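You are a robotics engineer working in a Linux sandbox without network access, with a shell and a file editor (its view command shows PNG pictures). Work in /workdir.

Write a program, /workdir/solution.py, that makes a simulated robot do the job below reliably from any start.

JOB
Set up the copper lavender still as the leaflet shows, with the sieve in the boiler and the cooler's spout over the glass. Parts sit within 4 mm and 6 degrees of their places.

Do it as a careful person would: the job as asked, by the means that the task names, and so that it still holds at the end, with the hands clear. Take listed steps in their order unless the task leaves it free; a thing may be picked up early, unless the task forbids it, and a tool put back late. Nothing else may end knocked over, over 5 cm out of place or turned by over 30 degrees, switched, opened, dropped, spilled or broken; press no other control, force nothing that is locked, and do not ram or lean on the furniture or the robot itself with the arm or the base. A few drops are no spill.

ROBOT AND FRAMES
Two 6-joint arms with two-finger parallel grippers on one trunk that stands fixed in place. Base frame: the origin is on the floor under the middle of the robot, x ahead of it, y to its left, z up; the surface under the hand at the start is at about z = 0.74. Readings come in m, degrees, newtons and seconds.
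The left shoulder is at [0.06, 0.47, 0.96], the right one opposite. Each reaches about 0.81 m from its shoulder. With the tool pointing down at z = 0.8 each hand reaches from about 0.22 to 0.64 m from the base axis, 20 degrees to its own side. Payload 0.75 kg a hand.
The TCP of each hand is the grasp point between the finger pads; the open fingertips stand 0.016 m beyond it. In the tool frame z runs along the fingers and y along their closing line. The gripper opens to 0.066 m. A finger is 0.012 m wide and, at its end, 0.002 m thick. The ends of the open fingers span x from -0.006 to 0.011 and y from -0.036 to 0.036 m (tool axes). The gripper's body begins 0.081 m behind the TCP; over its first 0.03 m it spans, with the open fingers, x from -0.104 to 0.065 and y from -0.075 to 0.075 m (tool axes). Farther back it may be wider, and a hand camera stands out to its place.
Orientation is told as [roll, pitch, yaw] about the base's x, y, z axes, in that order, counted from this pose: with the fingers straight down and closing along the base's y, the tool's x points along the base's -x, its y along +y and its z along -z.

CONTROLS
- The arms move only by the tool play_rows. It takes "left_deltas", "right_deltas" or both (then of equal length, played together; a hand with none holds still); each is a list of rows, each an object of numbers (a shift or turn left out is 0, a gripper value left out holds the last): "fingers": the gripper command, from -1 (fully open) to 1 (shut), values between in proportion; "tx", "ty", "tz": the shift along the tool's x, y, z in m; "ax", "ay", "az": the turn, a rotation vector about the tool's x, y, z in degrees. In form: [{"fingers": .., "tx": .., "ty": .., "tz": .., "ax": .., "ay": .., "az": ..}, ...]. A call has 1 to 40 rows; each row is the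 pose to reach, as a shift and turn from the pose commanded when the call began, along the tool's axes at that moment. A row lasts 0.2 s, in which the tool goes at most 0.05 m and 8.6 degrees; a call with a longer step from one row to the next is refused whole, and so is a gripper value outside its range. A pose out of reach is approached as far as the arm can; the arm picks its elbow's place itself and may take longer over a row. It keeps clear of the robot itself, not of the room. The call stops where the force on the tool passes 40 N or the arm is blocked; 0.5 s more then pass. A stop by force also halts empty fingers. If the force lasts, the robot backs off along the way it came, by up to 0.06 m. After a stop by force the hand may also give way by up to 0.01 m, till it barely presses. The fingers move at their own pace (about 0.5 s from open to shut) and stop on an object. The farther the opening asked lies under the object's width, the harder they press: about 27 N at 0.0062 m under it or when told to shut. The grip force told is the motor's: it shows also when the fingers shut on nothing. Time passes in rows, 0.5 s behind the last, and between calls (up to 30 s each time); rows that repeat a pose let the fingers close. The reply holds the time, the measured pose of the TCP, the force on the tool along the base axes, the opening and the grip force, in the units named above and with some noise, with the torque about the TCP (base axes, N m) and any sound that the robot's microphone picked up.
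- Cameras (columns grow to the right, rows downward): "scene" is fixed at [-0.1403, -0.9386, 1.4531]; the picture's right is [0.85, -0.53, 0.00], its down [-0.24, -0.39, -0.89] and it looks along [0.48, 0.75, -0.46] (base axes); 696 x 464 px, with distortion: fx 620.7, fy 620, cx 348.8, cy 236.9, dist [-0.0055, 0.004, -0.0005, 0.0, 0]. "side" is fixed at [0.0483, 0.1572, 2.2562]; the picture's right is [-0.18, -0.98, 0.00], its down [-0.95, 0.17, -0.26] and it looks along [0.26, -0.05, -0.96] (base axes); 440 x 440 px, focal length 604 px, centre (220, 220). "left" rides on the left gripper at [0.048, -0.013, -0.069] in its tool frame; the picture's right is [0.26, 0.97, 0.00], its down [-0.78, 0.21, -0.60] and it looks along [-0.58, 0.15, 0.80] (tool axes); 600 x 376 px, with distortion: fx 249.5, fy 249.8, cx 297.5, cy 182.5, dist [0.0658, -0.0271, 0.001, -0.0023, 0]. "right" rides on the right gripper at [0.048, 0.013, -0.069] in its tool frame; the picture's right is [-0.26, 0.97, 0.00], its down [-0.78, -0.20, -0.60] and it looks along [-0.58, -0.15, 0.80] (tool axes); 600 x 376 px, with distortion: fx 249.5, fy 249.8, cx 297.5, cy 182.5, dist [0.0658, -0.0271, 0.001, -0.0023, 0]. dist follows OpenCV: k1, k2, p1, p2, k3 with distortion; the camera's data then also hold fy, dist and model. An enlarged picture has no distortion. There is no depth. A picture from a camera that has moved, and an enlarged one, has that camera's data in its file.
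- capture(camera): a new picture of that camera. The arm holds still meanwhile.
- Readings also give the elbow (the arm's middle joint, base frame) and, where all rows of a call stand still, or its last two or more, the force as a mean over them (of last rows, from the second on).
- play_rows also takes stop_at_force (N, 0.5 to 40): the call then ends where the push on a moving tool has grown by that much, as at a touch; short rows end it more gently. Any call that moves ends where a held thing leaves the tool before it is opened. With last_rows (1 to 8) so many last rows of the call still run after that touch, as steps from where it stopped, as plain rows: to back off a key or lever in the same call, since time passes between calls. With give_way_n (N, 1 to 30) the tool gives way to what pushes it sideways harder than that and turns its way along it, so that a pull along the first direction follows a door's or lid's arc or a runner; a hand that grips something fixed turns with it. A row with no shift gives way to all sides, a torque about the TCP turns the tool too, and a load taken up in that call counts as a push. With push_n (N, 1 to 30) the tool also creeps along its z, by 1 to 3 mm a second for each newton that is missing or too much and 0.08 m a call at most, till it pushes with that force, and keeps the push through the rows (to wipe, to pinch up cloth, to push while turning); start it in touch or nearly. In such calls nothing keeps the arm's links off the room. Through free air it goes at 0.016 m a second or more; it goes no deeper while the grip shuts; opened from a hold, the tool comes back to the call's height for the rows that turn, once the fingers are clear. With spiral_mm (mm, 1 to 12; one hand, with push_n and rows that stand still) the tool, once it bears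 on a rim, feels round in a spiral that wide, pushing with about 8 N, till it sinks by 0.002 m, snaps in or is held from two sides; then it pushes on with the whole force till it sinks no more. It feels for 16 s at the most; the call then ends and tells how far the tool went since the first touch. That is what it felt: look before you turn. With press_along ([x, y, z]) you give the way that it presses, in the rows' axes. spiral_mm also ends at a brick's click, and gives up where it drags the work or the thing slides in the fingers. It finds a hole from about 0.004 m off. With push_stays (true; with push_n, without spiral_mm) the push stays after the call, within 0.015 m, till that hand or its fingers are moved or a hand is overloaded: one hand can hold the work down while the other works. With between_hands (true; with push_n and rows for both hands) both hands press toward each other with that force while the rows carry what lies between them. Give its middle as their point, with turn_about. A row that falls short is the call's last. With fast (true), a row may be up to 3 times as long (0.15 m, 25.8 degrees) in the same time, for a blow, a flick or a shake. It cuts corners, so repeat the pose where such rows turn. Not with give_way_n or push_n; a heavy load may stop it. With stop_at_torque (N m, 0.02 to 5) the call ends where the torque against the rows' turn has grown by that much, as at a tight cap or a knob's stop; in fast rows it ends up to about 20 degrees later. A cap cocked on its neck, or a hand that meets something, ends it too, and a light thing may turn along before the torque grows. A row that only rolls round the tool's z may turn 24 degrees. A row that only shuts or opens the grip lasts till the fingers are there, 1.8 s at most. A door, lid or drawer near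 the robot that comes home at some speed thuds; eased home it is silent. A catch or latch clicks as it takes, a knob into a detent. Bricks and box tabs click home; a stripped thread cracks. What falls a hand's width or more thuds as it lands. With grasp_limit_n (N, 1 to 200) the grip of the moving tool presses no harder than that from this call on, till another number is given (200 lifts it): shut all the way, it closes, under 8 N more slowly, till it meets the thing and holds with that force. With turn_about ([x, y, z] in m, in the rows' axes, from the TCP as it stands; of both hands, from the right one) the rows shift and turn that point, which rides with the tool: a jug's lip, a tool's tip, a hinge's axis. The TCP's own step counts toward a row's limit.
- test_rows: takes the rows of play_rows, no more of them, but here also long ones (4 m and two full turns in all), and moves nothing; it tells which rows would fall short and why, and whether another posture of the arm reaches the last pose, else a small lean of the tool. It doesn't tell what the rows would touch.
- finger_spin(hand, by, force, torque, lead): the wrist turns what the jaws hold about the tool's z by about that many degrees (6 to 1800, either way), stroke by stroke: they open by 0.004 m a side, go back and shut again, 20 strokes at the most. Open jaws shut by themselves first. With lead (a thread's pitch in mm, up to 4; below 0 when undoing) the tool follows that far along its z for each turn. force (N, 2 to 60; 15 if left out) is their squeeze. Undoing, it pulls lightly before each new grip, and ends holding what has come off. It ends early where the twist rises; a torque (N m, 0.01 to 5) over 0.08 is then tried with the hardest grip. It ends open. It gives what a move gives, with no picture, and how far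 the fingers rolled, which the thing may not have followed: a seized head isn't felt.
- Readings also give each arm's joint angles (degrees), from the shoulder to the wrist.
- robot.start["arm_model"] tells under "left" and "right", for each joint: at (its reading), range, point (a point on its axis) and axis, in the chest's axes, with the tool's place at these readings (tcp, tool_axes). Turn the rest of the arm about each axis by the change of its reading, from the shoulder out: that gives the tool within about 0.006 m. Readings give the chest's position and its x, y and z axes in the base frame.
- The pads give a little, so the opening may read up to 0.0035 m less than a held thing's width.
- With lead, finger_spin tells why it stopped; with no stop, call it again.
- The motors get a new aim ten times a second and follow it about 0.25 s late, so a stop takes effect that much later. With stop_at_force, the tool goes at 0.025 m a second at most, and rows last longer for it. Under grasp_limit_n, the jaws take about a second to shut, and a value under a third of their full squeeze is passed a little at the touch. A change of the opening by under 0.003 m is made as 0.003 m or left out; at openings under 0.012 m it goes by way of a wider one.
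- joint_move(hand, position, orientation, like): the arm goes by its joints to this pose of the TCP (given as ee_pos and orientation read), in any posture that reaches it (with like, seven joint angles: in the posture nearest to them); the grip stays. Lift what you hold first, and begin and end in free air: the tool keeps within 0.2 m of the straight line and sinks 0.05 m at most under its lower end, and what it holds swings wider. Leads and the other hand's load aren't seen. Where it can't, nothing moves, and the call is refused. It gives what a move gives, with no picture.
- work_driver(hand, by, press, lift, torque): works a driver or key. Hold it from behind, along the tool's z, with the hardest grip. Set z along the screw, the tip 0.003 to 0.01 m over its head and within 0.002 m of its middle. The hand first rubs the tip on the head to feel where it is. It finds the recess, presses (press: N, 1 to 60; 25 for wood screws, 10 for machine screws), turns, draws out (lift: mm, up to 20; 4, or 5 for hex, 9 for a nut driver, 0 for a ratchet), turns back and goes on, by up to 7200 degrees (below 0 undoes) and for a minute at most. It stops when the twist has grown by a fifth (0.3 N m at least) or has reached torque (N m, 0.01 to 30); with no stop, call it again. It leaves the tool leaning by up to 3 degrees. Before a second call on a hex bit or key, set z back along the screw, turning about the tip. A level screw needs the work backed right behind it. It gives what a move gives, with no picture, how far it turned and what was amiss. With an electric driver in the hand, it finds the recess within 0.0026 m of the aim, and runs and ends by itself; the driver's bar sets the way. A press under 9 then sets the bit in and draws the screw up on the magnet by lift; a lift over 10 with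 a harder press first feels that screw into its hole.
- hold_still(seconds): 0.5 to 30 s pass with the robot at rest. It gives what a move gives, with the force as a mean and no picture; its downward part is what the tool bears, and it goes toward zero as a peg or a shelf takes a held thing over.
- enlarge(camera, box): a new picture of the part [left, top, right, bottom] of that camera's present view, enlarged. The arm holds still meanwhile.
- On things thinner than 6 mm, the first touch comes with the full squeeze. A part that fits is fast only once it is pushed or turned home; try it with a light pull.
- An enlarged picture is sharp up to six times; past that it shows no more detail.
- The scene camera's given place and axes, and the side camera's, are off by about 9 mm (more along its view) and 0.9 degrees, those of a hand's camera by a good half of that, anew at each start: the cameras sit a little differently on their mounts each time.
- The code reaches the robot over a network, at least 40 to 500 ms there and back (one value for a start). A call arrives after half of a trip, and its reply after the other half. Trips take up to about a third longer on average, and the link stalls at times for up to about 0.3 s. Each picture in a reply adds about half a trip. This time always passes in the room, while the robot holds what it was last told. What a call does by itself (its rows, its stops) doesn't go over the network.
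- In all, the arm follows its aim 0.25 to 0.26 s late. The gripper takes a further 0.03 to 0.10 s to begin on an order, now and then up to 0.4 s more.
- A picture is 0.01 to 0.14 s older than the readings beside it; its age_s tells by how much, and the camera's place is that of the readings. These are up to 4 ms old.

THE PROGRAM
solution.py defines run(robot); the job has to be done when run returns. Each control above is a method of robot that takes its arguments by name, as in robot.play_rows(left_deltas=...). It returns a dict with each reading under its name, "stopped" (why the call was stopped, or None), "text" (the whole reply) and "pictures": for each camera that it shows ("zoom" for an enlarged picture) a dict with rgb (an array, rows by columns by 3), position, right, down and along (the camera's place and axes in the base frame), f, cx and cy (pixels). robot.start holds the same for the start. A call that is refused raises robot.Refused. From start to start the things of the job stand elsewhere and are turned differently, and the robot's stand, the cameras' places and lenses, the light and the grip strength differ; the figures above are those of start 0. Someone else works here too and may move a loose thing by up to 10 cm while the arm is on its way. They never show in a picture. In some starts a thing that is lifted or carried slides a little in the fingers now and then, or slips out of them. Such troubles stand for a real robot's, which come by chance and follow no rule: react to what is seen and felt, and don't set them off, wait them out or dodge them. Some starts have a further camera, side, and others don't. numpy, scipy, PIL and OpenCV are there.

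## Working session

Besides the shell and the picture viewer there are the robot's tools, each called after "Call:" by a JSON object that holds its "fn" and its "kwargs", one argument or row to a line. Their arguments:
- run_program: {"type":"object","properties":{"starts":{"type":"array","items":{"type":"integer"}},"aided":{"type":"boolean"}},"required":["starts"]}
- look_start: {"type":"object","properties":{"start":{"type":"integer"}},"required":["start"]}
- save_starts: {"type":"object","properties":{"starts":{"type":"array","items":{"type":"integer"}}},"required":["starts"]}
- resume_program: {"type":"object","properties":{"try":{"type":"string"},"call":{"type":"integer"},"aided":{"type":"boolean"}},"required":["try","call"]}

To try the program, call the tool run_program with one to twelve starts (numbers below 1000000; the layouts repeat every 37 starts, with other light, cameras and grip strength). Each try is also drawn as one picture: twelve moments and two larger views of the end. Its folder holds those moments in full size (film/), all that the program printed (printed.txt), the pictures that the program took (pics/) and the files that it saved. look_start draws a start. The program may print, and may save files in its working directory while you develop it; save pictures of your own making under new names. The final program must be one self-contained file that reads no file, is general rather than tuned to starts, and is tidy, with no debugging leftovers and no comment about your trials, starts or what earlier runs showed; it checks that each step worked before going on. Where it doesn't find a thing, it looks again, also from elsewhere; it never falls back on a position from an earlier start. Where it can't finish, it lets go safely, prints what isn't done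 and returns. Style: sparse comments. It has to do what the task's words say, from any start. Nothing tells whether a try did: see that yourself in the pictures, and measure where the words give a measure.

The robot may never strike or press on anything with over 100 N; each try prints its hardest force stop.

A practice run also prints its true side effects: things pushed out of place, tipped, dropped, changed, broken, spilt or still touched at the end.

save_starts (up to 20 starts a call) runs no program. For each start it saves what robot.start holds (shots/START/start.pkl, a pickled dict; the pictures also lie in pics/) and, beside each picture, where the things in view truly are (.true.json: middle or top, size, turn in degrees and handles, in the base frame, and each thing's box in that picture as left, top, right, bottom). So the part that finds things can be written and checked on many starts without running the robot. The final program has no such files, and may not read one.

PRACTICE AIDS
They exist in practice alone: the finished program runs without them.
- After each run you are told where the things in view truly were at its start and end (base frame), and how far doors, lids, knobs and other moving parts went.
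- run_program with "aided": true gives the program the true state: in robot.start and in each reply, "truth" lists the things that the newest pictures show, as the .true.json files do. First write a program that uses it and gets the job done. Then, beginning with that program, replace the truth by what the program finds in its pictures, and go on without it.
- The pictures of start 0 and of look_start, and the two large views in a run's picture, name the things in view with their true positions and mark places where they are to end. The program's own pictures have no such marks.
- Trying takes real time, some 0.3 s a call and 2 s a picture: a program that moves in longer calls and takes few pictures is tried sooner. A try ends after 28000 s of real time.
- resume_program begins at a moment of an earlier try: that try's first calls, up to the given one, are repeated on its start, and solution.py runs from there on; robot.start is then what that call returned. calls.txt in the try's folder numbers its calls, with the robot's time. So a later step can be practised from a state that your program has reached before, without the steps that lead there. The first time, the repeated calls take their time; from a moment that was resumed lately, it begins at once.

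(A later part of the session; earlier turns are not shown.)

```bash
cd /workdir; cat src/c_vision.py src/c_wfind.py
```

```text
# ---------------------------------------------------------------- fitting shapes to pictures

def spread(shift, tilt, spin=None, height=None):
    """A covariance for a nudge, from deviations in mm and degrees."""
    height = shift if height is None else height
    spin = tilt if spin is None else spin
    return np.diag(np.r_[np.array([shift, shift, height]) * MM, np.array([tilt, tilt, spin]) * DEG] ** 2)


class Frame:
    """A pose within a parent frame, with how well it is known."""

    def __init__(self, T, parent=None, cov=None, pivot=np.zeros(3)):
        self.T, self.parent, self.cov, self.pivot = T, parent, cov, pivot

    def world(self):
        return self.T if self.parent is None else self.parent.world() @ self.T

    def chain(self):
        return [self] + (self.parent.chain() if self.parent else [])

    def slopes(self, P, G):
        """How G . P changes as this frame is nudged, for world points P that ride with it."""
        R = self.parent.world()[:3, :3] if self.parent else np.eye(3)
        return np.c_[G @ R, np.cross(P - carry(self.world(), self.pivot), G) @ R]


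class Body(Frame):
    def __init__(self, name, shape, T, parent=None, cov=None):
        super().__init__(T, parent, cov, shape.centre)
        self.name, self.shape = name, shape

    def centre(self):
        return carry(self.world(), self.shape.centre)


class Part(Body):
    """A part of the kit. `play` is added to its spread after each look."""

    def __init__(self, name, T):
        super().__init__(name, KIT[name].shape, T)
        self.kind, self.seated = KIT[name], False
        self.doubt(3, 7)

    def doubt(self, shift, tilt, height=None):
        """Sets how far the part may be off, in mm and degrees; a height goes along its axis."""
        axes = np.kron(np.eye(2), self.T[:3, :3])
        spin = 0 if self.kind.round and len(self.shape.solids) == 1 else max(tilt, 3)
        self.cov = axes @ spread(shift, tilt, spin, height) @ axes.T
        self.play = self.cov / 16


def camera_pose(pic):
    R = np.stack([pic["right"], pic["down"], pic["along"]], 1)
    return pose(pic["position"], Rotation.from_matrix(R).as_matrix())


class View:
    """One picture, taken by the camera at `frame`."""

    def __init__(self, pic, frame):
        self.frame, self.rgb = frame, np.asarray(pic["rgb"])
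        self.f = np.array([pic["f"], pic.get("fy", pic["f"])])
        self.c = np.array([pic["cx"], pic["cy"]]) - PIXEL_ORIGIN
        self.dist = np.array(pic.get("dist", np.zeros(5)), float)
        self.size = np.array(self.rgb.shape[1::-1])
        smooth = cv2.GaussianBlur(self.rgb.astype(np.float32), (0, 0), 0.7)
        gx = cv2.Scharr(smooth, -1, 1, 0, scale=1 / 32)
        gy = cv2.Scharr(smooth, -1, 0, 1, scale=1 / 32)
        self.tensor = np.dstack([(gx * gx).sum(2), (gx * gy).sum(2), (gy * gy).sum(2)])
        self.screens = []

    def eye(self):
        return self.frame.world()[:3, 3]

    def project(self, P):
        Q = carry(inverse(self.frame.world()), P)
        return np.where(Q[..., 2:] > 0.01, self.on_picture(Q[..., :2] / np.maximum(Q[..., 2:], 1e-3)), -1e4)

    def on_picture(self, xy):
        if self.dist.any():
            x, y = np.moveaxis(xy / np.maximum(norm(xy)[..., None] / 4, 1), -1, 0)
            k1, k2, p1, p2, k3 = self.dist.tolist()
            r2 = np.minimum(x * x + y * y, 2.6)
            s = 1 + r2 * (k1 + r2 * (k2 + r2 * k3))
            xy = np.stack([x * s + 2 * p1 * x * y + p2 * (r2 + 2 * x * x),
                           y * s + 2 * p2 * x * y + p1 * (r2 + 2 * y * y)], -1)
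        return np.clip(xy * self.f + self.c, -8e3, 8e3)

    def inside(self, uv, margin=3):
        return ((uv > margin) & (uv < self.size - 1 - margin)).all(-1)

    def faces(self, body):
        """Whether some of the body may lie in the picture."""
        c = carry(inverse(self.frame.world()), body.centre())
        low, high = -self.c / self.f, (self.size - self.c) / self.f
        sides = unit([(1, 0, -low[0]), (0, 1, -low[1]), (-1, 0, high[0]), (0, -1, high[1])])
        return (sides @ c > -body.shape.radius).all()

    def sample(self, image, uv):
        uv = uv.astype(np.float32).reshape(len(uv), -1, 2)
        return cv2.remap(image, uv, None, cv2.INTER_LINEAR, borderMode=cv2.BORDER_REPLICATE)

    def hidden(self, P, bodies):
        out, eye = np.zeros(len(P), bool), self.eye()
        for b in list(bodies) + self.screens:
            live = ~out
            if live.any() and self.faces(b):
                Ti = inverse(b.world())
                out[live] = b.shape.blocks(carry(Ti, P[live]), carry(Ti, eye))
        return out


PIXEL_ORIGIN = 0.5


class Edges:
    """The edge points that a body should show in a view, and the picture's edges near each."""

    def __init__(self, view, body, others, reach, spacing=3.0):
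        self.view, self.body = view, body
        W, eye = body.world(), view.eye()
        rows, first = [], 0
        for k, s in enumerate(body.shape.solids):
            if s.drawn:
                P, D, N, rim, ok = s.outline(carry(inverse(W), eye))
                rows.append(np.c_[P, D, N, rim, first + np.arange(len(P)), np.full(len(P), k)][ok])
                first += len(P)
        rows = np.concatenate(rows)
        P, D, N = carry(W, rows[:, :3]), rows[:, 3:6] @ W[:3, :3].T, rows[:, 6:9] @ W[:3, :3].T
        uv = view.project(P)
        t = view.project(P + 1e-4 * D) - uv
        keep = np.nonzero(view.inside(uv) & (norm(np.cross(D, unit(P - eye))) > 0.15))[0]
        self.expected = len(keep)
        if len(keep):
            lifted = P[keep] + 0.3 * MM * N[keep] + 1.2 * MM * unit(eye - P[keep])
            keep = keep[~view.hidden(lifted, [body] + [b for b in others if b is not body])]
        if len(keep):
            keep = keep[np.argsort(-rows[keep, 9], kind="stable")]
            cells = np.floor(uv[keep] / spacing).astype(int) @ [1, 4096]
            keep = keep[np.unique(cells, return_index=True)[1]]
        self.P, self.uv, self.rim = P[keep], uv[keep], rows[keep, 9] > 0
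        self.index, self.solid = rows[keep, 10].astype(int), rows[keep, 11].astype(int)
        self.count = len(keep)
        if not self.count:
            return
        n = unit(t[keep])[:, ::-1] * [1, -1]
        G = np.stack([((view.project(self.P + 1e-5 * e) - self.uv) * n).sum(1) / 1e-5 for e in np.eye(3)], 1)
        sign = np.where((G * N[keep]).sum(1) < 0, -1.0, 1.0)[:, None]
        self.n, self.G = n * sign, G * sign
        self.blur = np.hypot(1, 0.2 * MM * norm(G))[:, None]
        self.read(reach)

    def read(self, reach):
        self.reach = reach = int(reach)
        steps = np.arange(-reach - 1, reach + 2)
        at = self.uv[:, None] + steps[:, None] * self.n[:, None]
        J = self.view.sample(self.view.tensor, at)
        nx, ny = self.n[:, :1], self.n[:, 1:]
        across = np.maximum(J[..., 0] * nx * nx + 2 * J[..., 1] * nx * ny + J[..., 2] * ny * ny, 0)
        g = np.sqrt(across)
        a, b, c = g[:, :-2], g[:, 1:-1], g[:, 2:]
        aligned = (across / (J[..., 0] + J[..., 2] + 1.0))[:, 1:-1] ** 6
        peak = (b > a) & (b >= c) & self.view.inside(at[:, 1:-1], 1)
        bend = np.maximum(2 * b - a - c, 1e-6)
        self.strength = np.where(peak, aligned * b * b / (b * b + 50) * bend / (bend + 0.6), 0)
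        self.offset = steps[1:-1] + np.where(peak, 0.5 * (c - a) / bend, 0)

    def slopes(self, free):
        mine, cameras = self.body.chain(), self.view.frame.chain()
        return np.concatenate([((f in mine) - (f in cameras)) * f.slopes(self.P, self.G) for f in free], 1)

    def support(self, width=0.9):
        """For each point, how clear an edge lies on it (0 to 1)."""
        if not self.count:
            return np.zeros(0)
        return (self.strength * np.exp(-0.5 * (self.offset / self.blur / width) ** 2)).max(1)


def stacked_cov(free):
    C = np.zeros((6 * len(free), 6 * len(free)))
    for k, f in enumerate(free):
        C[6 * k:6 * k + 6, 6 * k:6 * k + 6] = f.cov + 1e-14 * np.eye(6)
    return C


def search(J, strength, weight, L, start, rng):
    """The likeliest nudge within the prior (L L') by repeated sampling; J gives pixels per nudge."""
    reach = strength.shape[1] // 2
    A = J @ L
    scale = np.linalg.svd(A, compute_uv=False)[0] / math.sqrt(len(A))
    rows = np.arange(len(A)) * strength.shape[1]
    H = A.T @ A / len(A)
    z = np.r_[np.zeros((1, len(L))), rng.standard_normal((2500, len(L)))]
    shift = J @ start
    width = float(np.clip(scale / 3, 1.0, 5.0))
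    while True:
        k = np.arange(-int(2.5 * width), int(2.5 * width) + 1)
        table = np.zeros_like(strength)
        padded = np.pad(strength, ((0, 0), (k[-1], k[-1])))
        for j in k:
            np.maximum(table, padded[:, k[-1] + j:][:, :table.shape[1]] * math.exp(-0.5 * (j / width) ** 2), out=table)
        table[:, [0, -1]] = 0
        table = (table * weight[:, None]).astype(np.float32).ravel()
        step = np.linalg.cholesky(np.linalg.inv(np.eye(len(L)) * 2 + H * (3 / width ** 2)))
        for _ in range(3):
            at = np.clip(z @ A.T + shift + reach + 0.5, 0, 2 * reach).astype(np.int32) + rows
            score = table[at].sum(1) * 0.35 - 0.5 * (z * z).sum(1)
            best = z[np.argsort(-score)[:40]]
            z = np.r_[best, np.repeat(best, 20, 0) + rng.standard_normal((800, len(L))) @ step.T]
        if width <= 1.0:
            return start + L @ best[0]
        width = max(1.0, width / 1.8)


def fit(views, bodies, free, others=(), wide=True, rounds=3, keep=True, guess=()):
    """Moves the frames in `free` till the bodies' edges lie on the pictures'. Returns the edges."""
    rng = np.random.default_rng(0)
    prior, C = [f.T.copy() for f in free], stacked_cov(free)
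    info, L = np.linalg.inv(C), np.linalg.cholesky(C)
    for f, T in zip(free, guess):
        f.T = T
    scene = list(bodies) + [b for b in others if b not in bodies]
    H = info
    for k in range(rounds + 1):
        edges = [e for v in views for b in bodies if v.faces(b) for e in [Edges(v, b, scene, 4)] if e.count]
        if not edges or k == rounds:
            break
        J = np.concatenate([e.slopes(free) for e in edges])
        back = np.concatenate([difference(T, f.T, f.pivot) for T, f in zip(prior, free)])
        d = np.zeros(len(C))
        weight = np.concatenate([np.where(e.rim, 1.0, 0.7) for e in edges])
        blur = np.concatenate([e.blur for e in edges])
        if wide and k == 0:
            reach = np.clip(3 * np.percentile(norm(J @ L), 90) + 3, 5, 90)
            for e in edges:
                e.read(reach)
        strength = np.concatenate([e.strength for e in edges])
        offset = np.concatenate([e.offset for e in edges])
        if wide and k == 0:
            pick = rng.permutation(len(J))[:500]
            d = search(J[pick], strength[pick], weight[pick] * len(J) / len(pick), L, back, rng)
        top = np.argsort(-strength * np.exp(-0.5 * ((offset - (J @ d)[:, None]) / 3) ** 2), 1)[:, :3]
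        strength, offset = np.take_along_axis(strength, top, 1), np.take_along_axis(offset, top, 1)
        for width in (1.6, 1.3, 1.0, 1.0, 0.8, 0.8) if k < rounds - 1 else (1.0, 0.8, 0.7, 0.7, 0.7):
            p = strength * np.exp(-0.5 * ((offset - (J @ d)[:, None]) / blur / width) ** 2)
            p *= (weight / (p.sum(1) + 0.15))[:, None] / (EDGE_NOISE * blur) ** 2
            H = info + J.T @ (J * p.sum(1)[:, None])
            d = np.linalg.solve(H, info @ back + J.T @ (p * offset).sum(1))
        for i, f in enumerate(free):
            f.T = nudged(f.T, d[6 * i:6 * i + 6], f.pivot)
    if keep:
        C = np.linalg.inv(H)
        for i, f in enumerate(free):
            f.cov = C[6 * i:6 * i + 6, 6 * i:6 * i + 6]
    return edges


EDGE_NOISE = 1.5


def agreement(edges, body=None):
    """The mean edge support of a body's points, and their number."""
    s = [e.support() for e in edges if body is None or e.body is body]
    s = np.concatenate(s) if s else np.zeros(0)
    return (float(s.mean()) if len(s) else 0.0), len(s)
# ---------------------------------------------------------------- finding shapes anywhere in pictures

def sphere(n):
    z = 1 - (2 * np.arange(n) + 1) / n
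    a = np.arange(n) * math.pi * (3 - math.sqrt(5))
    return np.c_[np.sqrt(1 - z * z) * np.cos(a), np.sqrt(1 - z * z) * np.sin(a), z]


SIGHTS = sphere(260)
SLANTS = 8


def sketch(shape, k):
    """Some edge points and their tangents, as seen from the direction SIGHTS[k]."""
    if k not in shape.sketches:
        eye = shape.centre + SIGHTS[k] * 0.4
        P, D, N, rim, ok = (np.concatenate(x) for x in zip(*[s.outline(eye) for s in shape.solids if s.drawn]))
        ok = np.nonzero(ok & (norm(np.cross(D, SIGHTS[k])) > 0.2))[0]
        ok = ok[~shape.blocks(P[ok] + 0.3 * MM * N[ok] + 1.2 * MM * SIGHTS[k], eye)]
        ok = ok[np.argsort(~rim[ok], kind="stable")]
        cells = np.round(P[ok] @ swing(EZ, SIGHTS[k])[:, :2] / (2.5 * MM)).astype(int) @ [1, 4096]
        ok = np.sort(ok[np.unique(cells, return_index=True)[1]])
        ok = np.repeat(ok, 1 + rim[ok])
        ok = ok[np.linspace(0, len(ok) - 1, 48).astype(int)]
        shape.sketches[k] = np.r_[P[ok], D[ok]].astype(np.float32)
    return shape.sketches[k]


def silhouette(view, body, image, value, grow):
    W = body.world()
    for solid in body.shape.solids:
        pieces = solid.pieces() if view.faces(body) else []
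        for P in pieces:
            uv = view.project(carry(W, P))
            uv = uv[uv[:, 0] > -9e3]
            if len(uv) > 2:
                hull = cv2.convexHull(np.round(uv).astype(np.int32))
                cv2.fillConvexPoly(image, hull, value)
                cv2.polylines(image, [hull], True, value, grow)


class EdgeMap:
    """A view's edges by slant, without those that known things account for."""

    def __init__(self, view, distance, backdrop=(), covers=()):
        self.view, self.scale = view, view.f[0] / distance
        xx, xy, yy = np.moveaxis(view.tensor, 2, 0)
        slant = 0.5 * np.arctan2(2 * xy, xx - yy)
        b = np.sqrt((xx + yy) / 2 + np.hypot((xx - yy) / 2, xy))
        at = np.dstack(np.meshgrid(*map(np.arange, view.size)))
        step = np.dstack([np.cos(slant), np.sin(slant)])
        a, c = view.sample(b, at - step), view.sample(b, at + step)
        bend = np.maximum(2 * b - a - c, 0)
        strength = ((b >= a) & (b >= c)) * b * b / (b * b + 50) * bend / (bend + 0.6)
        for body in backdrop:
            for uv in np.round(Edges(view, body, backdrop, 1, 1.5).uv).astype(int).tolist():
                cv2.circle(strength, uv, 2, 0, -1)
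        self.open = np.ones(b.shape, np.uint8)
        for body in list(covers) + view.screens:
            silhouette(view, body, self.open, 0, 4)
        self.open[[0, -1]] = self.open[:, [0, -1]] = 0
        self.on = strength * self.open > 0.03
        self.strength, self.slant = strength[self.on], slant[self.on]
        self.bold = self.strength * b[self.on] ** 2 / (b[self.on] ** 2 + 200)
        self.fields = {}

    def image(self, values):
        out = np.zeros(self.on.shape, np.float32)
        out[self.on] = values
        return out

    def field(self, slack):
        """Per slant, how much better than chance (in hundredths) an edge within `slack` of each pixel is."""
        if slack not in self.fields:
            r = max(slack * self.scale, 1.0)
            disc = cv2.getStructuringElement(cv2.MORPH_ELLIPSE, (2 * int(r * 0.8 + 0.5) + 1,) * 2)
            fits = np.cos(self.slant - math.pi * (np.arange(SLANTS)[:, None] / SLANTS + 0.5)) ** 2
            near = [cv2.GaussianBlur(cv2.dilate(self.image(layer), disc), (0, 0), r / 2)
                    for layer in 100 * self.strength * (fits * fits * fits) ** 2]
            chance = cv2.blur(sum(near) / SLANTS, (int(2 * r + 0.012 * self.scale),) * 2)
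            self.fields[slack] = np.rint((np.array(near) - 0.7 * chance) * self.open).astype(np.int8)
        return self.fields[slack]

    def pixels(self, uv):
        x, y = np.moveaxis(np.clip(uv + 0.5, 0, self.view.size - 1).astype(np.int32), -1, 0)
        return y, x

    def match(self, shape, T, slack):
        """For each pose: the summed response of the shape's sketch, and how much of it is in sight."""
        view, out = self.view, np.zeros((2, len(T)))
        live = np.nonzero(view.inside(view.project(carry(T, shape.centre)), -0.5 * shape.radius * self.scale))[0]
        for rows in np.array_split(live, len(live) // 1500 + 1) if len(live) else []:
            M = (inverse(view.frame.world()) @ T[rows]).astype(np.float32)
            sights, which = np.unique(((inverse(M)[:, :3, 3] - shape.centre) @ SIGHTS.T).argmax(1), return_inverse=True)
            Q = np.array([sketch(shape, k) for k in sights])[which] @ np.swapaxes(M[:, :3, :3], 1, 2)
            P, D = Q[:, :48] + M[:, None, :3, 3], Q[:, 48:]
            xy = P[..., :2] / np.maximum(P[..., 2:], 1e-3)
            t = D[..., :2] - xy * D[..., 2:]
            k = np.rint(np.arctan2(t[..., 1], t[..., 0]) * (SLANTS / math.pi)).astype(np.int32) % SLANTS
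            y, x = self.pixels(view.on_picture(xy))
            out[:, rows] = self.field(slack)[k, y, x].mean(1) / 100, self.open[y, x].mean(1)
        return out


def likeness(maps, shape, T, slack):
    response, seen = sum(m.match(shape, T, slack) for m in maps)
    return response / (seen + 0.25 + 0.05 * len(maps))


def jittered(T, copies, deviation, pivot, rng):
    T = np.repeat(T, copies, 0)
    d = rng.standard_normal((len(T), 6)) * deviation
    d[::copies] = 0
    R = turn(d[:, 3:]) @ T[:, :3, :3]
    return pose(carry(T, pivot) + d[:, :3] - R @ pivot, R)


def distinct(T, score, shape, cell, most, round=False):
    """The best poses, at most one from each cell of places and turns."""
    order = np.argsort(-score)[:60 * most]
    axes = T[order, :3, 2] if round else np.c_[T[order, :3, 2], T[order, :3, 0]]
    key = np.c_[carry(T[order], shape.centre) / cell, axes * 1.5]
    return order[np.sort(np.unique(np.round(key), axis=0, return_index=True)[1])[:most]]


def hunt(maps, shape, T, slacks, rng, round=False, weights=np.ones(6), most=80):
    """Narrows many guessed poses down to the likeliest few."""
    for slack, finer in zip(slacks, slacks[1:] + slacks[-1:]):
        T = T[distinct(T, likeness(maps, shape, T, slack), shape, 0.015, most, round)]
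        for size in (0.7, 0.4):
            T = jittered(T, 24, np.r_[[slack] * 3, [slack / shape.radius] * 3] * size * weights, shape.centre, rng)
            score = likeness(maps, shape, T, finer).reshape(-1, 24)
            T = T[score.argmax(1) + 24 * np.arange(len(score))]
        most //= 2
    score = score.max(1)
    best = distinct(T, score, shape, 0.02, most, round)
    return T[best], score[best]
```

```bash
cd /workdir; cat src/d_arm.py src/e_cell.py
```

```text
# ---------------------------------------------------------------- arms
# Joint vectors leave out the reading's idle third joint and count the left arm's rolls like the right's.

UPPER_ARM = np.array([0.0595, 0, 0.3])
FOREARM, WRIST_TO_TCP = 0.3, 0.1997
JOINT_LOW = np.array([-150, -95, 37, -160, 9, -170]) * DEG
JOINT_HIGH = np.array([150, 65, 165, 160, 121, 170]) * DEG
JOINT_EASE = np.array([20, 15, 14, 50, 15, 30]) * DEG
FINGERS_DOWN = np.diag([-1.0, 1.0, -1.0])
FRICTION = np.array([0.12, 0.85, 0.52, 0.22, 0.36, 0.25]) * DEG
SOFTNESS = np.array([0, 0.13, 0.11, 0.8, 0.45, 1.0]) * DEG


UNITS = np.r_[[MM] * 3, [DEG] * 3]  #dbg
class Trouble(Exception):
    """A step did not go as planned."""


def about(axis, a):
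    a = np.asarray(a, float)
    i, j = (axis + 1) % 3, (axis + 2) % 3
    R = np.zeros(a.shape + (3, 3))
    R[..., axis, axis] = 1
    R[..., i, i] = R[..., j, j] = np.cos(a)
    R[..., j, i], R[..., i, j] = np.sin(a), -np.sin(a)
    return R


def links(q):
    """Elbow, wrist, tool pose and joint axes at the joints q, seen from the shoulder."""
    R, turns, axes = np.eye(3), [], []
    for k, axis in enumerate((2, 1, 1, 2, 1, 2)):
        R = R @ about(axis, q[..., k])
        turns.append(R)
        axes.append(R[..., axis])
    elbow = turns[1] @ UPPER_ARM
    wrist = elbow + turns[2][..., 2] * FOREARM
    return elbow, wrist, pose(wrist + R[..., 2] * WRIST_TO_TCP, R), np.stack(axes, -2)


def joints_for(T):
    """Joints for tool poses seen from the shoulder, with the elbow up and the wrist bent."""
    w = T[..., :3, 3] - WRIST_TO_TCP * T[..., :3, 2]
    upper, lean = norm(UPPER_ARM), math.atan2(UPPER_ARM[0], UPPER_ARM[2])
    c = ((w * w).sum(-1) - upper ** 2 - FOREARM ** 2) / (2 * upper * FOREARM)
    bend = np.arccos(np.clip(c, -1, 1))
    q1 = np.arctan2(w[..., 1], w[..., 0])
    q2 = (np.arctan2(norm(w[..., :2]), w[..., 2]) - lean
          - np.arctan2(FOREARM * np.sin(bend), upper + FOREARM * np.cos(bend)))
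    M = np.swapaxes(about(2, q1) @ about(1, q2 + lean + bend), -1, -2) @ T[..., :3, :3]
    return np.stack([q1, q2, lean + bend, np.arctan2(M[..., 1, 2], M[..., 0, 2]),
                     np.arccos(np.clip(M[..., 2, 2], -1, 1)), np.arctan2(M[..., 2, 1], -M[..., 2, 0])], -1)


def weight_on(q):
    """Roughly the torque that the arm's own weight puts on each joint."""
    elbow, wrist, T, axes = links(q)
    hand = 0.9 * (0.075 * T[..., :3, 2] - 0.012 * T[..., :3, 0])
    forearm = hand + 1.35 * (wrist - elbow)
    whole = forearm + 2.36 * elbow
    return (np.cross(np.stack([whole, whole, forearm, hand, hand, hand], -2), -9.8 * EZ) * axes).sum(-1)


def strain(Q):
    """0 for an easy posture, rising towards the joints' limits and infinite beyond them."""
    room = np.minimum(Q - JOINT_LOW, JOINT_HIGH - Q)
    return np.where((room > 0).all(-1), (np.maximum(0, 1 - room / JOINT_EASE) ** 2).sum(-1), np.inf)


def eased(n):
    s = np.arange(1, n + 1) / n
    return s if n < 3 else (1 - np.cos(math.pi * s)) / 2


def hand_turn(heading, tilt, spin=0.0):
    """Tool axes with the fingers leaning from straight down towards `heading`."""
    return about(2, heading) @ about(1, -np.asarray(tilt)) @ about(2, spin) @ FINGERS_DOWN


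def between(A, B, shares):
    """Poses on the straight way from A to B."""
    d = difference(B, A) * np.asarray(shares)[:, None]
    return pose(A[:3, 3] + d[:, :3], turn(d[:, 3:]) @ A[:3, :3])


def offset(x):
    return pose(x[..., :3], turn(x[..., 3:6]))


class Arm:
    """One arm. Its readings are some degrees off, so a model of their errors is learnt from its camera:
    joint offsets, give under weight, the shoulder's place, the tool's, and a part that drifts as it moves."""

    DRIFT = np.r_[[0.7 * MM] * 3, [0.2 * DEG] * 3]
    ERRORS = np.r_[np.array([3.5, 1.5, 1.5, 3.5, 3.5, 3.5]) * DEG, np.array([0, 0.15, 0.25, 0.7, 0.7, 0.7]) * DEG,
                   np.array([40, 40, 7]) * MM, np.array([0.5, 0.5, 0.5]) * DEG,
                   np.array([2.5, 2.5, 2.5]) * MM, np.array([0.5, 0.5, 0.5]) * DEG, DRIFT]

    def __init__(self, robot, name):
        self.robot, self.name, self.side = robot, name, 1 if name == "left" else -1
        start = robot.start
        self.shoulder = np.array(start["chest position"]) + start["arm_model"][name]["point"][1]
        self.x, self.P = np.zeros(len(self.ERRORS)), np.diag(self.ERRORS ** 2)
        self.push = {1: np.zeros(6), -1: np.zeros(6)}
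        self.command = self.reading(start)
        self.q, self.held = joints_for(self.command), None
        self.told_mount = inverse(shifted(self.command, self.shoulder)) @ camera_pose(start["pictures"][name])
        self.mount = Frame(self.told_mount.copy(), cov=spread(5, 0.5))
        self.aim_opening = FULL_OPENING
        self.take(start)

    def reading(self, reply):
        R = Rotation.from_euler("xyz", reply[self.name + "_orientation"], degrees=True).as_matrix()
        return pose(reply[self.name + "_ee_pos"] - self.shoulder, R @ FINGERS_DOWN)

    def take(self, reply):
        self.opening = reply[self.name + "_gripper_width"]
        self.squeeze = reply[self.name + "_grasp_force"]
        self.moved_to(joints_for(self.reading(reply)))

    def moved_to(self, q):
        kept = math.exp(-0.02 - norm(q - self.q) / (25 * DEG))
        decay = np.r_[np.ones(24), [kept] * 6]
        self.x, self.P = self.x * decay, self.P * np.outer(decay, decay)
        self.P[24:, 24:] += np.diag(self.DRIFT ** 2 * (1 - kept ** 2))
        self.q = q
        self.renew()

    def renew(self):
        T = self.place(self.q)
        near = self.place(self.q, self.x + 1e-6 * np.eye(len(self.x)))
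        self.slopes = np.c_[near[:, :3, 3] - T[:3, 3], turn_of(near[:, :3, :3] @ T[:3, :3].T)].T / 1e-6
        self.tool = Frame(T, cov=self.slopes @ self.P @ self.slopes.T)
        if self.held:
            self.held.parent = self.tool

    def learn(self, seen):
        """Takes in the tool's pose and spread as fitted to a picture."""
        before = self.x
        self.renew()
        for _ in range(3):
            gain = self.P @ self.slopes.T @ np.linalg.inv(self.tool.cov)
            self.x = before + gain @ (difference(seen.T, self.tool.T) + self.slopes @ (self.x - before))
            rest = np.eye(len(before)) - gain @ self.slopes
            self.renew()
        self.P = rest @ self.P @ rest.T + gain @ (seen.cov + spread(0.3, 0.08)) @ gain.T
        self.renew()

    def place(self, q, x=None):
        """Where the tool truly is at the read joints q."""
        x = self.x if x is None else x
        T = links(q + x[..., :6] + x[..., 6:12] * weight_on(q))[2]
        return shifted(offset(x[..., 12:18]) @ T @ offset(x[..., 18:24] + x[..., 24:]), self.shoulder)

    def joints(self, T):
        """The joints to read with the tool truly at T."""
        x = self.x
        q = joints_for(inverse(offset(x[12:18])) @ shifted(T, -self.shoulder) @ inverse(offset(x[18:24] + x[24:])))
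        stretched = q[..., 2] < 11.3 * DEG
        q = q - x[:6]
        q = q - x[6:12] * weight_on(q - x[6:12] * weight_on(q))
        q[..., 2] = np.where(stretched, 0, q[..., 2])
        return q

    def fingers(self, tool=None):
        return [Body("finger", FINGERS[s], pose(EY * s * self.opening / 2), tool or self.tool) for s in (-1, 1)]

    def play(self, commands, openings=None):
        """Plays commanded poses, splitting steps that are too long for a row."""
        rows, last = [], self.command
        for k, T in enumerate(commands):
            d = difference(T, last)
            n = int(max(norm(d[:3]) / 0.048, norm(d[3:]) / (8.2 * DEG))) + 1
            self.aim_opening = self.aim_opening if openings is None else openings[k]
            rows += [(M, self.aim_opening) for M in between(last, T, np.arange(1, n + 1) / n)]
            last = T
        for k in range(0, len(rows), 40):
            deltas = []
            for T, opening in rows[k:k + 40]:
                D = inverse(self.command) @ T
                values = np.r_[D[:3, 3], turn_of(D) / DEG, np.clip(1 - 2 * opening / FULL_OPENING, -1, 1)]
                deltas.append(dict(zip(("tx", "ty", "tz", "ax", "ay", "az", "fingers"), values.tolist())))
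            reply = self.robot.play_rows(**{self.name + "_deltas": deltas})
            self.command = T
            self.take(reply)
            if reply["stopped"]:
                self.command = self.reading(reply)
                raise Trouble(f"the {self.name} arm stopped: {reply['stopped']}")

    def follow(self, Q, free=True):
        """Moves through the joint rows Q. Each joint's command leads it by its friction and then relaxes;
        in free air the lead is corrected by how far off the joint ends."""
        Q = np.r_[self.q[None], Q]
        steps = np.diff(Q, axis=0)
        ways = np.sign(steps) * (np.abs(steps).sum(0) > 0.02 * DEG)
        ways = np.r_[ways[:1], ways, ways[-1:], ways[-1:], np.zeros((1, 6))]
        Q = np.r_[Q, Q[-1:], Q[-1:], Q[-1:]]
        lead = ways * FRICTION + (1 + ways) / 2 * self.push[1] + (1 - ways) / 2 * self.push[-1]
        self.play(links(Q - SOFTNESS * weight_on(Q) + lead)[2])
        if free:
            miss = np.clip(Q[-1] - self.q, -0.5 * DEG, 0.5 * DEG)
            for way in (1, -1):
                self.push[way] = np.clip(self.push[way] + 0.6 * miss * (ways[-2] == way), -1.5 * DEG, 1.5 * DEG)

    def go(self, T, speed=0.1, free=True):
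        """Moves the tool straight to T."""
        d = difference(T, self.tool.T)
        n = int(max(norm(d[:3]), norm(d[3:]) * 0.2) / speed / 0.2) + 1
        Q = self.joints(between(self.tool.T, T, eased(n)))
        if (Q[:, 2] < 16 * DEG).any() or np.abs(np.diff(np.r_[self.q[None], Q], axis=0)).max() > 1:
            raise Trouble(f"the {self.name} arm can't go straight there")
        self.follow(Q, free)

    def creep(self, T, pivot=np.zeros(3), within=0.0008):
        """Goes to T, and corrects by the joint readings till the tool's point `pivot` is nearly there."""
        for _ in range(4):
            miss = difference(T, self.tool.T, pivot)
            if norm(miss[:2]) < within and abs(miss[2]) < 2 * within and norm(miss[3:]) < 0.8 * DEG:
                return
            self.go(T, 0.06)
            within *= 1.15

    def set_opening(self, opening, step=0.008):
        n = int(abs(opening - self.opening) / step) + 1
        self.play([self.command] * (n + 1), np.r_[np.linspace(self.opening, opening, n + 1)[1:], opening])

    def jump(self, T):
        """Goes to T by the robot's own joint move, which also tells what is commanded."""
        q = np.insert(self.joints(T), 2, 0) / DEG * (np.array([-1, 1, 1, 1, -1, 1, -1]) if self.side > 0 else 1)
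        angles = Rotation.from_matrix(T[:3, :3] @ FINGERS_DOWN).as_euler("xyz", degrees=True)
        self.take(self.robot.joint_move(hand=self.name, position=T[:3, 3].tolist(), orientation=angles.tolist(),
                                        like=q.tolist()))
        self.command = shifted(T, -self.shoulder)

    def picture(self, box=None):
        if box is None:
            pic = self.robot.capture(camera=self.name)["pictures"][self.name]
        else:
            pic = self.robot.enlarge(camera=self.name, box=box)["pictures"]["zoom"]
        view = View(pic, Frame(self.mount.T, self.tool))
        view.screens = self.fingers()
        return view

    def close_up(self, wide, point, radius):
        """An enlarged picture of the surroundings of a point, if the wide picture shows it."""
        uv = wide.project(point)
        if not wide.inside(uv, -20):
            return []
        half = np.clip(radius * wide.f[0] / norm(point - wide.eye()), 32, 130) * wide.size / wide.size[1]
        uv = np.clip(uv, half, wide.size - half)
        return [self.picture([int(v) for v in np.r_[uv - half, uv + half]])]

    def calibrate(self):
        """Finds how the camera sits on the hand, from the fingers in its pictures."""
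        for opening in (0.033, 0.05, FULL_OPENING):
            self.set_opening(opening, 0.017)
            view = self.picture()
            view.frame, view.screens = self.mount, []
            self.mount.cov = self.mount.cov + spread(0.5, 0.1)
            edges = fit([view], self.fingers(Frame(np.eye(4))), [self.mount])
            print(self.name, "mount", (difference(self.mount.T, self.told_mount) / UNITS).round(2), agreement(edges))  #dbg
# ---------------------------------------------------------------- the work cell

PARK = np.array([0.33, 0.5, 1.12])
WORK_AREA = np.array([0.57, -0.05, 0.78])
EASIER = np.array([0, 0, 4, 0, 0, 0]) * DEG
UNSEEN = Shape(box((200, 900), (-900, 900), (0, 125), drawn=False))


def gap(P, radii, things, far=0.03):
    """How far each set of balls stays from the table and the things."""
    out = np.minimum((P[..., 2] - radii).min(-1) - TABLE_Z, far)
    flat, r = P.reshape(-1, 3), np.broadcast_to(radii, P.shape[:2]).ravel()
    for body in things:
        box_ = carry(body.world(), np.c_[tuple(grid(*zip(body.shape.low, body.shape.high)))])
        near = np.nonzero(flat[:, 2] - r < box_[:, 2].max() + far)[0]
        for k in (1, 0):
            near = near[(flat[near, k] + r[near] > box_[:, k].min() - far)
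                        & (flat[near, k] - r[near] < box_[:, k].max() + far)]
        if len(near):
            d = body.shape.distance(carry(inverse(body.world()), flat[near]), far + r[near].max()) - r[near]
            np.minimum.at(out, near // P.shape[1], d)
    return out


def arm_gap(arm, Q, opening, things, load=None):
    """How far the forearm, the hand and its load (points in tool axes) stay from things at the joints Q."""
    if len(Q) > 300:
        return np.concatenate([arm_gap(arm, q, opening, things, load) for q in np.array_split(Q, 2)])
    balls = hand_balls(opening)
    if load is not None:
        balls = np.r_[balls, np.c_[load, np.zeros(len(load))]]
    elbow, wrist = links(Q)[:2]
    forearm = arm.shoulder + elbow[:, None] + (wrist - elbow)[:, None] * np.linspace(0, 0.85, 5)[:, None]
    return gap(np.concatenate([carry(arm.place(Q), balls[:, :3]), forearm], 1), np.r_[balls[:, 3], [0.04] * 5], things)


SEEN, KEEP = [], False  #dbg
class Cell:
    """The arms and what is known of the things before them."""

    def __init__(self, robot):
        self.arms = [Arm(robot, "right"), Arm(robot, "left")]
        self.rng = np.random.default_rng(0)
        self.board = self.stand = None
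        self.keep_out = [Body("unseen", UNSEEN, pose(EZ * TABLE_Z))]
        self.parts, self.looked = {}, []
        self.busy = None

    def things(self, but=()):
        known = [self.board, self.stand, *self.parts.values()]
        return [b for b in known if b is not None and b not in but]

    def obstacles(self, but=()):
        return self.things(but) + self.keep_out

    # -- moving through free air

    def route(self, arm, goal, margin):
        """Joint rows to the tool pose `goal`, rising on the way no more than needed; None if there is no way."""
        things = self.obstacles([arm.held])
        load = None if arm.held is None else carry(arm.held.T, arm.held.shape.skin(0.01))
        ends, vias = [(arm.tool.T, arm.q), (goal, arm.joints(goal))], []
        if not np.isfinite(strain(ends[1][1] + EASIER)):
            return None
        for T, q in ends:
            inward = unit((arm.shoulder - T[:3, 3]) * [1, 1, 0])
            rise, back = grid([0.025, 0.05, 0.08, 0.12, 0.17, 0.23], [0, 0.5, 1.2])
            steps = np.outer(rise, EZ) + np.outer(rise * back, inward)
            steps = np.r_[steps, -np.outer([0.03, 0.06, 0.1], T[:3, 2])]
            Q = arm.joints(shifted(T, steps))
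            easy = np.isfinite(strain(Q + EASIER)) & (np.abs(Q - q).max(1) < 1.2)
            start = arm_gap(arm, q[None], arm.opening, things, load)[0]
            way = q + (Q - q)[:, None] * np.linspace(0.2, 1, 5)[:, None]
            clear = arm_gap(arm, way.reshape(-1, 6), arm.opening, things, load).reshape(-1, 5)
            ok = easy & (clear.min(1) > min(margin, start) - 0.002) & (clear[:, -1] > margin)
            vias.append([(0, q)] * int(start > 0.6 * margin) + list(zip(norm(steps)[ok], Q[ok])))
        pairs = sorted(((la + lb, a, b) for la, a in vias[0] for lb, b in vias[1]), key=lambda p: p[0])
        for _, a, b in pairs[:40] + pairs[40::6]:
            n = int(np.abs(b - a).max() / (3 * DEG)) + 2
            clear = arm_gap(arm, a + np.outer(np.linspace(0, 1, n), b - a), arm.opening, things, load)
            if clear.min() > min(margin, clear[0], clear[-1]) - 0.002:
                return self.timed(arm, [arm.q, a, b, ends[1][1]])
        return None

    @staticmethod
    def timed(arm, corners):
        rows = []
        for a, b in zip(corners, corners[1:]):
            way = norm(np.diff(links(a + np.outer(np.linspace(0, 1, 6), b - a))[2][:, :3, 3], axis=0)).sum()
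            seconds = max(way / (0.14 if arm.held else 0.2), np.abs(b - a).max() / (28 * DEG))
            if seconds > 0:
                rows.append(a + np.outer(eased(int(seconds / 0.2) + 2), b - a))
        return np.concatenate(rows)

    def travel(self, arm, goal):
        self.engage(arm)
        for margin in (0.025, 0.012):
            Q = self.route(arm, goal, margin)
            if Q is not None:
                return arm.follow(Q)
        raise Trouble(f"the {arm.name} arm finds no free way")

    @staticmethod
    def parking(arm):
        return pose(PARK * [1, arm.side, 1], hand_turn(0, 10 * DEG))

    def engage(self, arm):
        """Only one arm is out at a time."""
        if self.busy not in (arm, None):
            self.travel(self.busy, self.parking(self.busy))
        self.busy = arm

    # -- looking

    def vantages(self, arm, target, distance, used=()):
        """Tool poses that show the target above the fingers, and their costs; new directions are cheaper."""
        to = target - arm.shoulder
        veer, tilt, spin = grid(np.arange(-90, 91, 22.5) * DEG, np.arange(-25, 56, 10) * DEG,
                                np.array([-90, -45, 0, 45, 90]) * DEG)
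        R = hand_turn(math.atan2(to[1], to[0]) + veer, tilt, spin - veer)
        sight = R @ arm.mount.T[:3, :3] @ unit([0, -0.42, 1])
        T = pose(target - distance * sight - R @ arm.mount.T[:3, 3], R)
        Q = arm.joints(T)
        cost = 2 * strain(Q) + 0.25 * norm(Q - arm.q) + 3 * (angle(sight, -EZ) - 28 * DEG) ** 2 + 5 * norm(to)
        for earlier in used:
            cost += 3 * np.exp(-(angle(sight, earlier) / (25 * DEG)) ** 2)
        order = np.argsort(cost)[:min(30, np.isfinite(cost).sum())]
        return T[order], cost[order]

    def face(self, target, distance, used=(), arms=None):
        """Brings a hand's camera to look at the target. Returns that arm."""
        options = [(c + 0.6 * (arm is not self.busy), arm, T) for arm in arms or self.arms
                   for T, c in zip(*self.vantages(arm, target, distance, used))]
        for _, arm, T in sorted(options, key=lambda o: o[0]):
            Q = self.route(arm, T, 0.025)
            if Q is not None:
                self.engage(arm)
                arm.follow(Q)
                return arm
        raise Trouble("no camera can be brought to look there")

    def observe(self, arm, subjects=(), close_ups=()):
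        """Takes pictures, enlarged about each (point, radius) of close_ups, and fits the arm and all parts
        in sight to them. The subjects are sought more widely. Returns the pictures and the fitted edges."""
        views = [arm.picture()]
        for point, radius in close_ups:
            views += arm.close_up(views[0], point, radius)
        tool, things = arm.tool, self.things()
        free = [tool] + [b for b in self.parts.values() if views[0].faces(b)]
        priors = [f.T for f in free]
        loose = [b for b in subjects if b is not arm.held]
        fit(views[:1], self.things([arm.held]), [tool] + loose, things, rounds=2, keep=False)
        if arm.held:
            fit(views, [arm.held], [arm.held], things, rounds=2, keep=False)
        guesses = [f.T for f in free]
        for f, T in zip(free, priors):
            f.T = T
        edges = fit(views, things, free, wide=False, rounds=2, guess=guesses)
        print(arm.name, "observe", (difference(tool.T, priors[0]) / UNITS).round(1), "sd", (np.sqrt(np.diag(tool.cov)) / UNITS).round(1), *["| %s %.2f/%d" % (b.name[:8], *agreement(edges, b)) + (" %s" % (difference(b.T, priors[free.index(b)], b.pivot) / UNITS).round(1) if b in subjects else "") for b in things if agreement(edges, b)[1] > 10])  #dbg
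        SEEN.append((views, edges) if KEEP else None)  #dbg
        arm.learn(tool)
        for part in free[1:]:
            part.cov = part.cov + part.play
        return views, edges

    def find_stand(self, arm):
        """Finds the stand in the arm's picture. The first finding fixes where the board is taken to be."""
        used = []
        for _ in range(3):
            target = WORK_AREA if self.stand is None else self.stand.centre()
            self.face(target, 0.45, used, [arm])
            if not used:
                arm.calibrate()
            view = arm.picture()
            used.append(unit(target - view.eye()))
            x, y, yaw = grid(np.arange(-0.15, 0.15, 0.01), np.arange(-0.3, 0.3, 0.01), np.arange(-16, 17, 8) * DEG)
            guesses = pose(np.c_[x + target[0], y + target[1], 0 * x + TABLE_Z + 0.012], about(2, yaw))
            T, score = hunt([EdgeMap(view, 0.45)], STAND, guesses, [0.01, 0.006, 0.003], self.rng,
                            weights=np.array([1, 1, 1.5, 0.6, 0.6, 1]), most=120)
            print(arm.name, "stand", T[0, :3, 3].round(3), score[:3].round(2))  #dbg
            first = self.stand is None
            if first:
                level = pose(np.r_[T[0, :2, 3], TABLE_Z + 0.012], about(2, math.atan2(T[0, 1, 0], T[0, 0, 0])))
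                self.stand = Body("stand", STAND, level)
                self.board = Body("board", BOARD, level @ inverse(STAND_ON_BOARD))
            views = [view] + arm.close_up(view, carry(T[0], STAND.centre), 0.12)
            tool = arm.tool
            tool.T, tool.cov = self.stand.T @ inverse(T[0]) @ tool.T, spread(12, 2.5)
            support = agreement(fit(views, self.things(), [tool]), self.stand)[0]
            print("support", support)  #dbg
            if support > 0.3:
                return arm.learn(tool)
            arm.renew()
            if first:
                self.stand = self.board = None
        raise Trouble("the stand was not found")

    def start(self):
        for arm in self.arms:
            arm.jump(self.parking(arm))
        for arm in self.arms:
            self.find_stand(arm)
            self.keep_out[1:] = [Body("easels", EASELS, self.board.T)]
```

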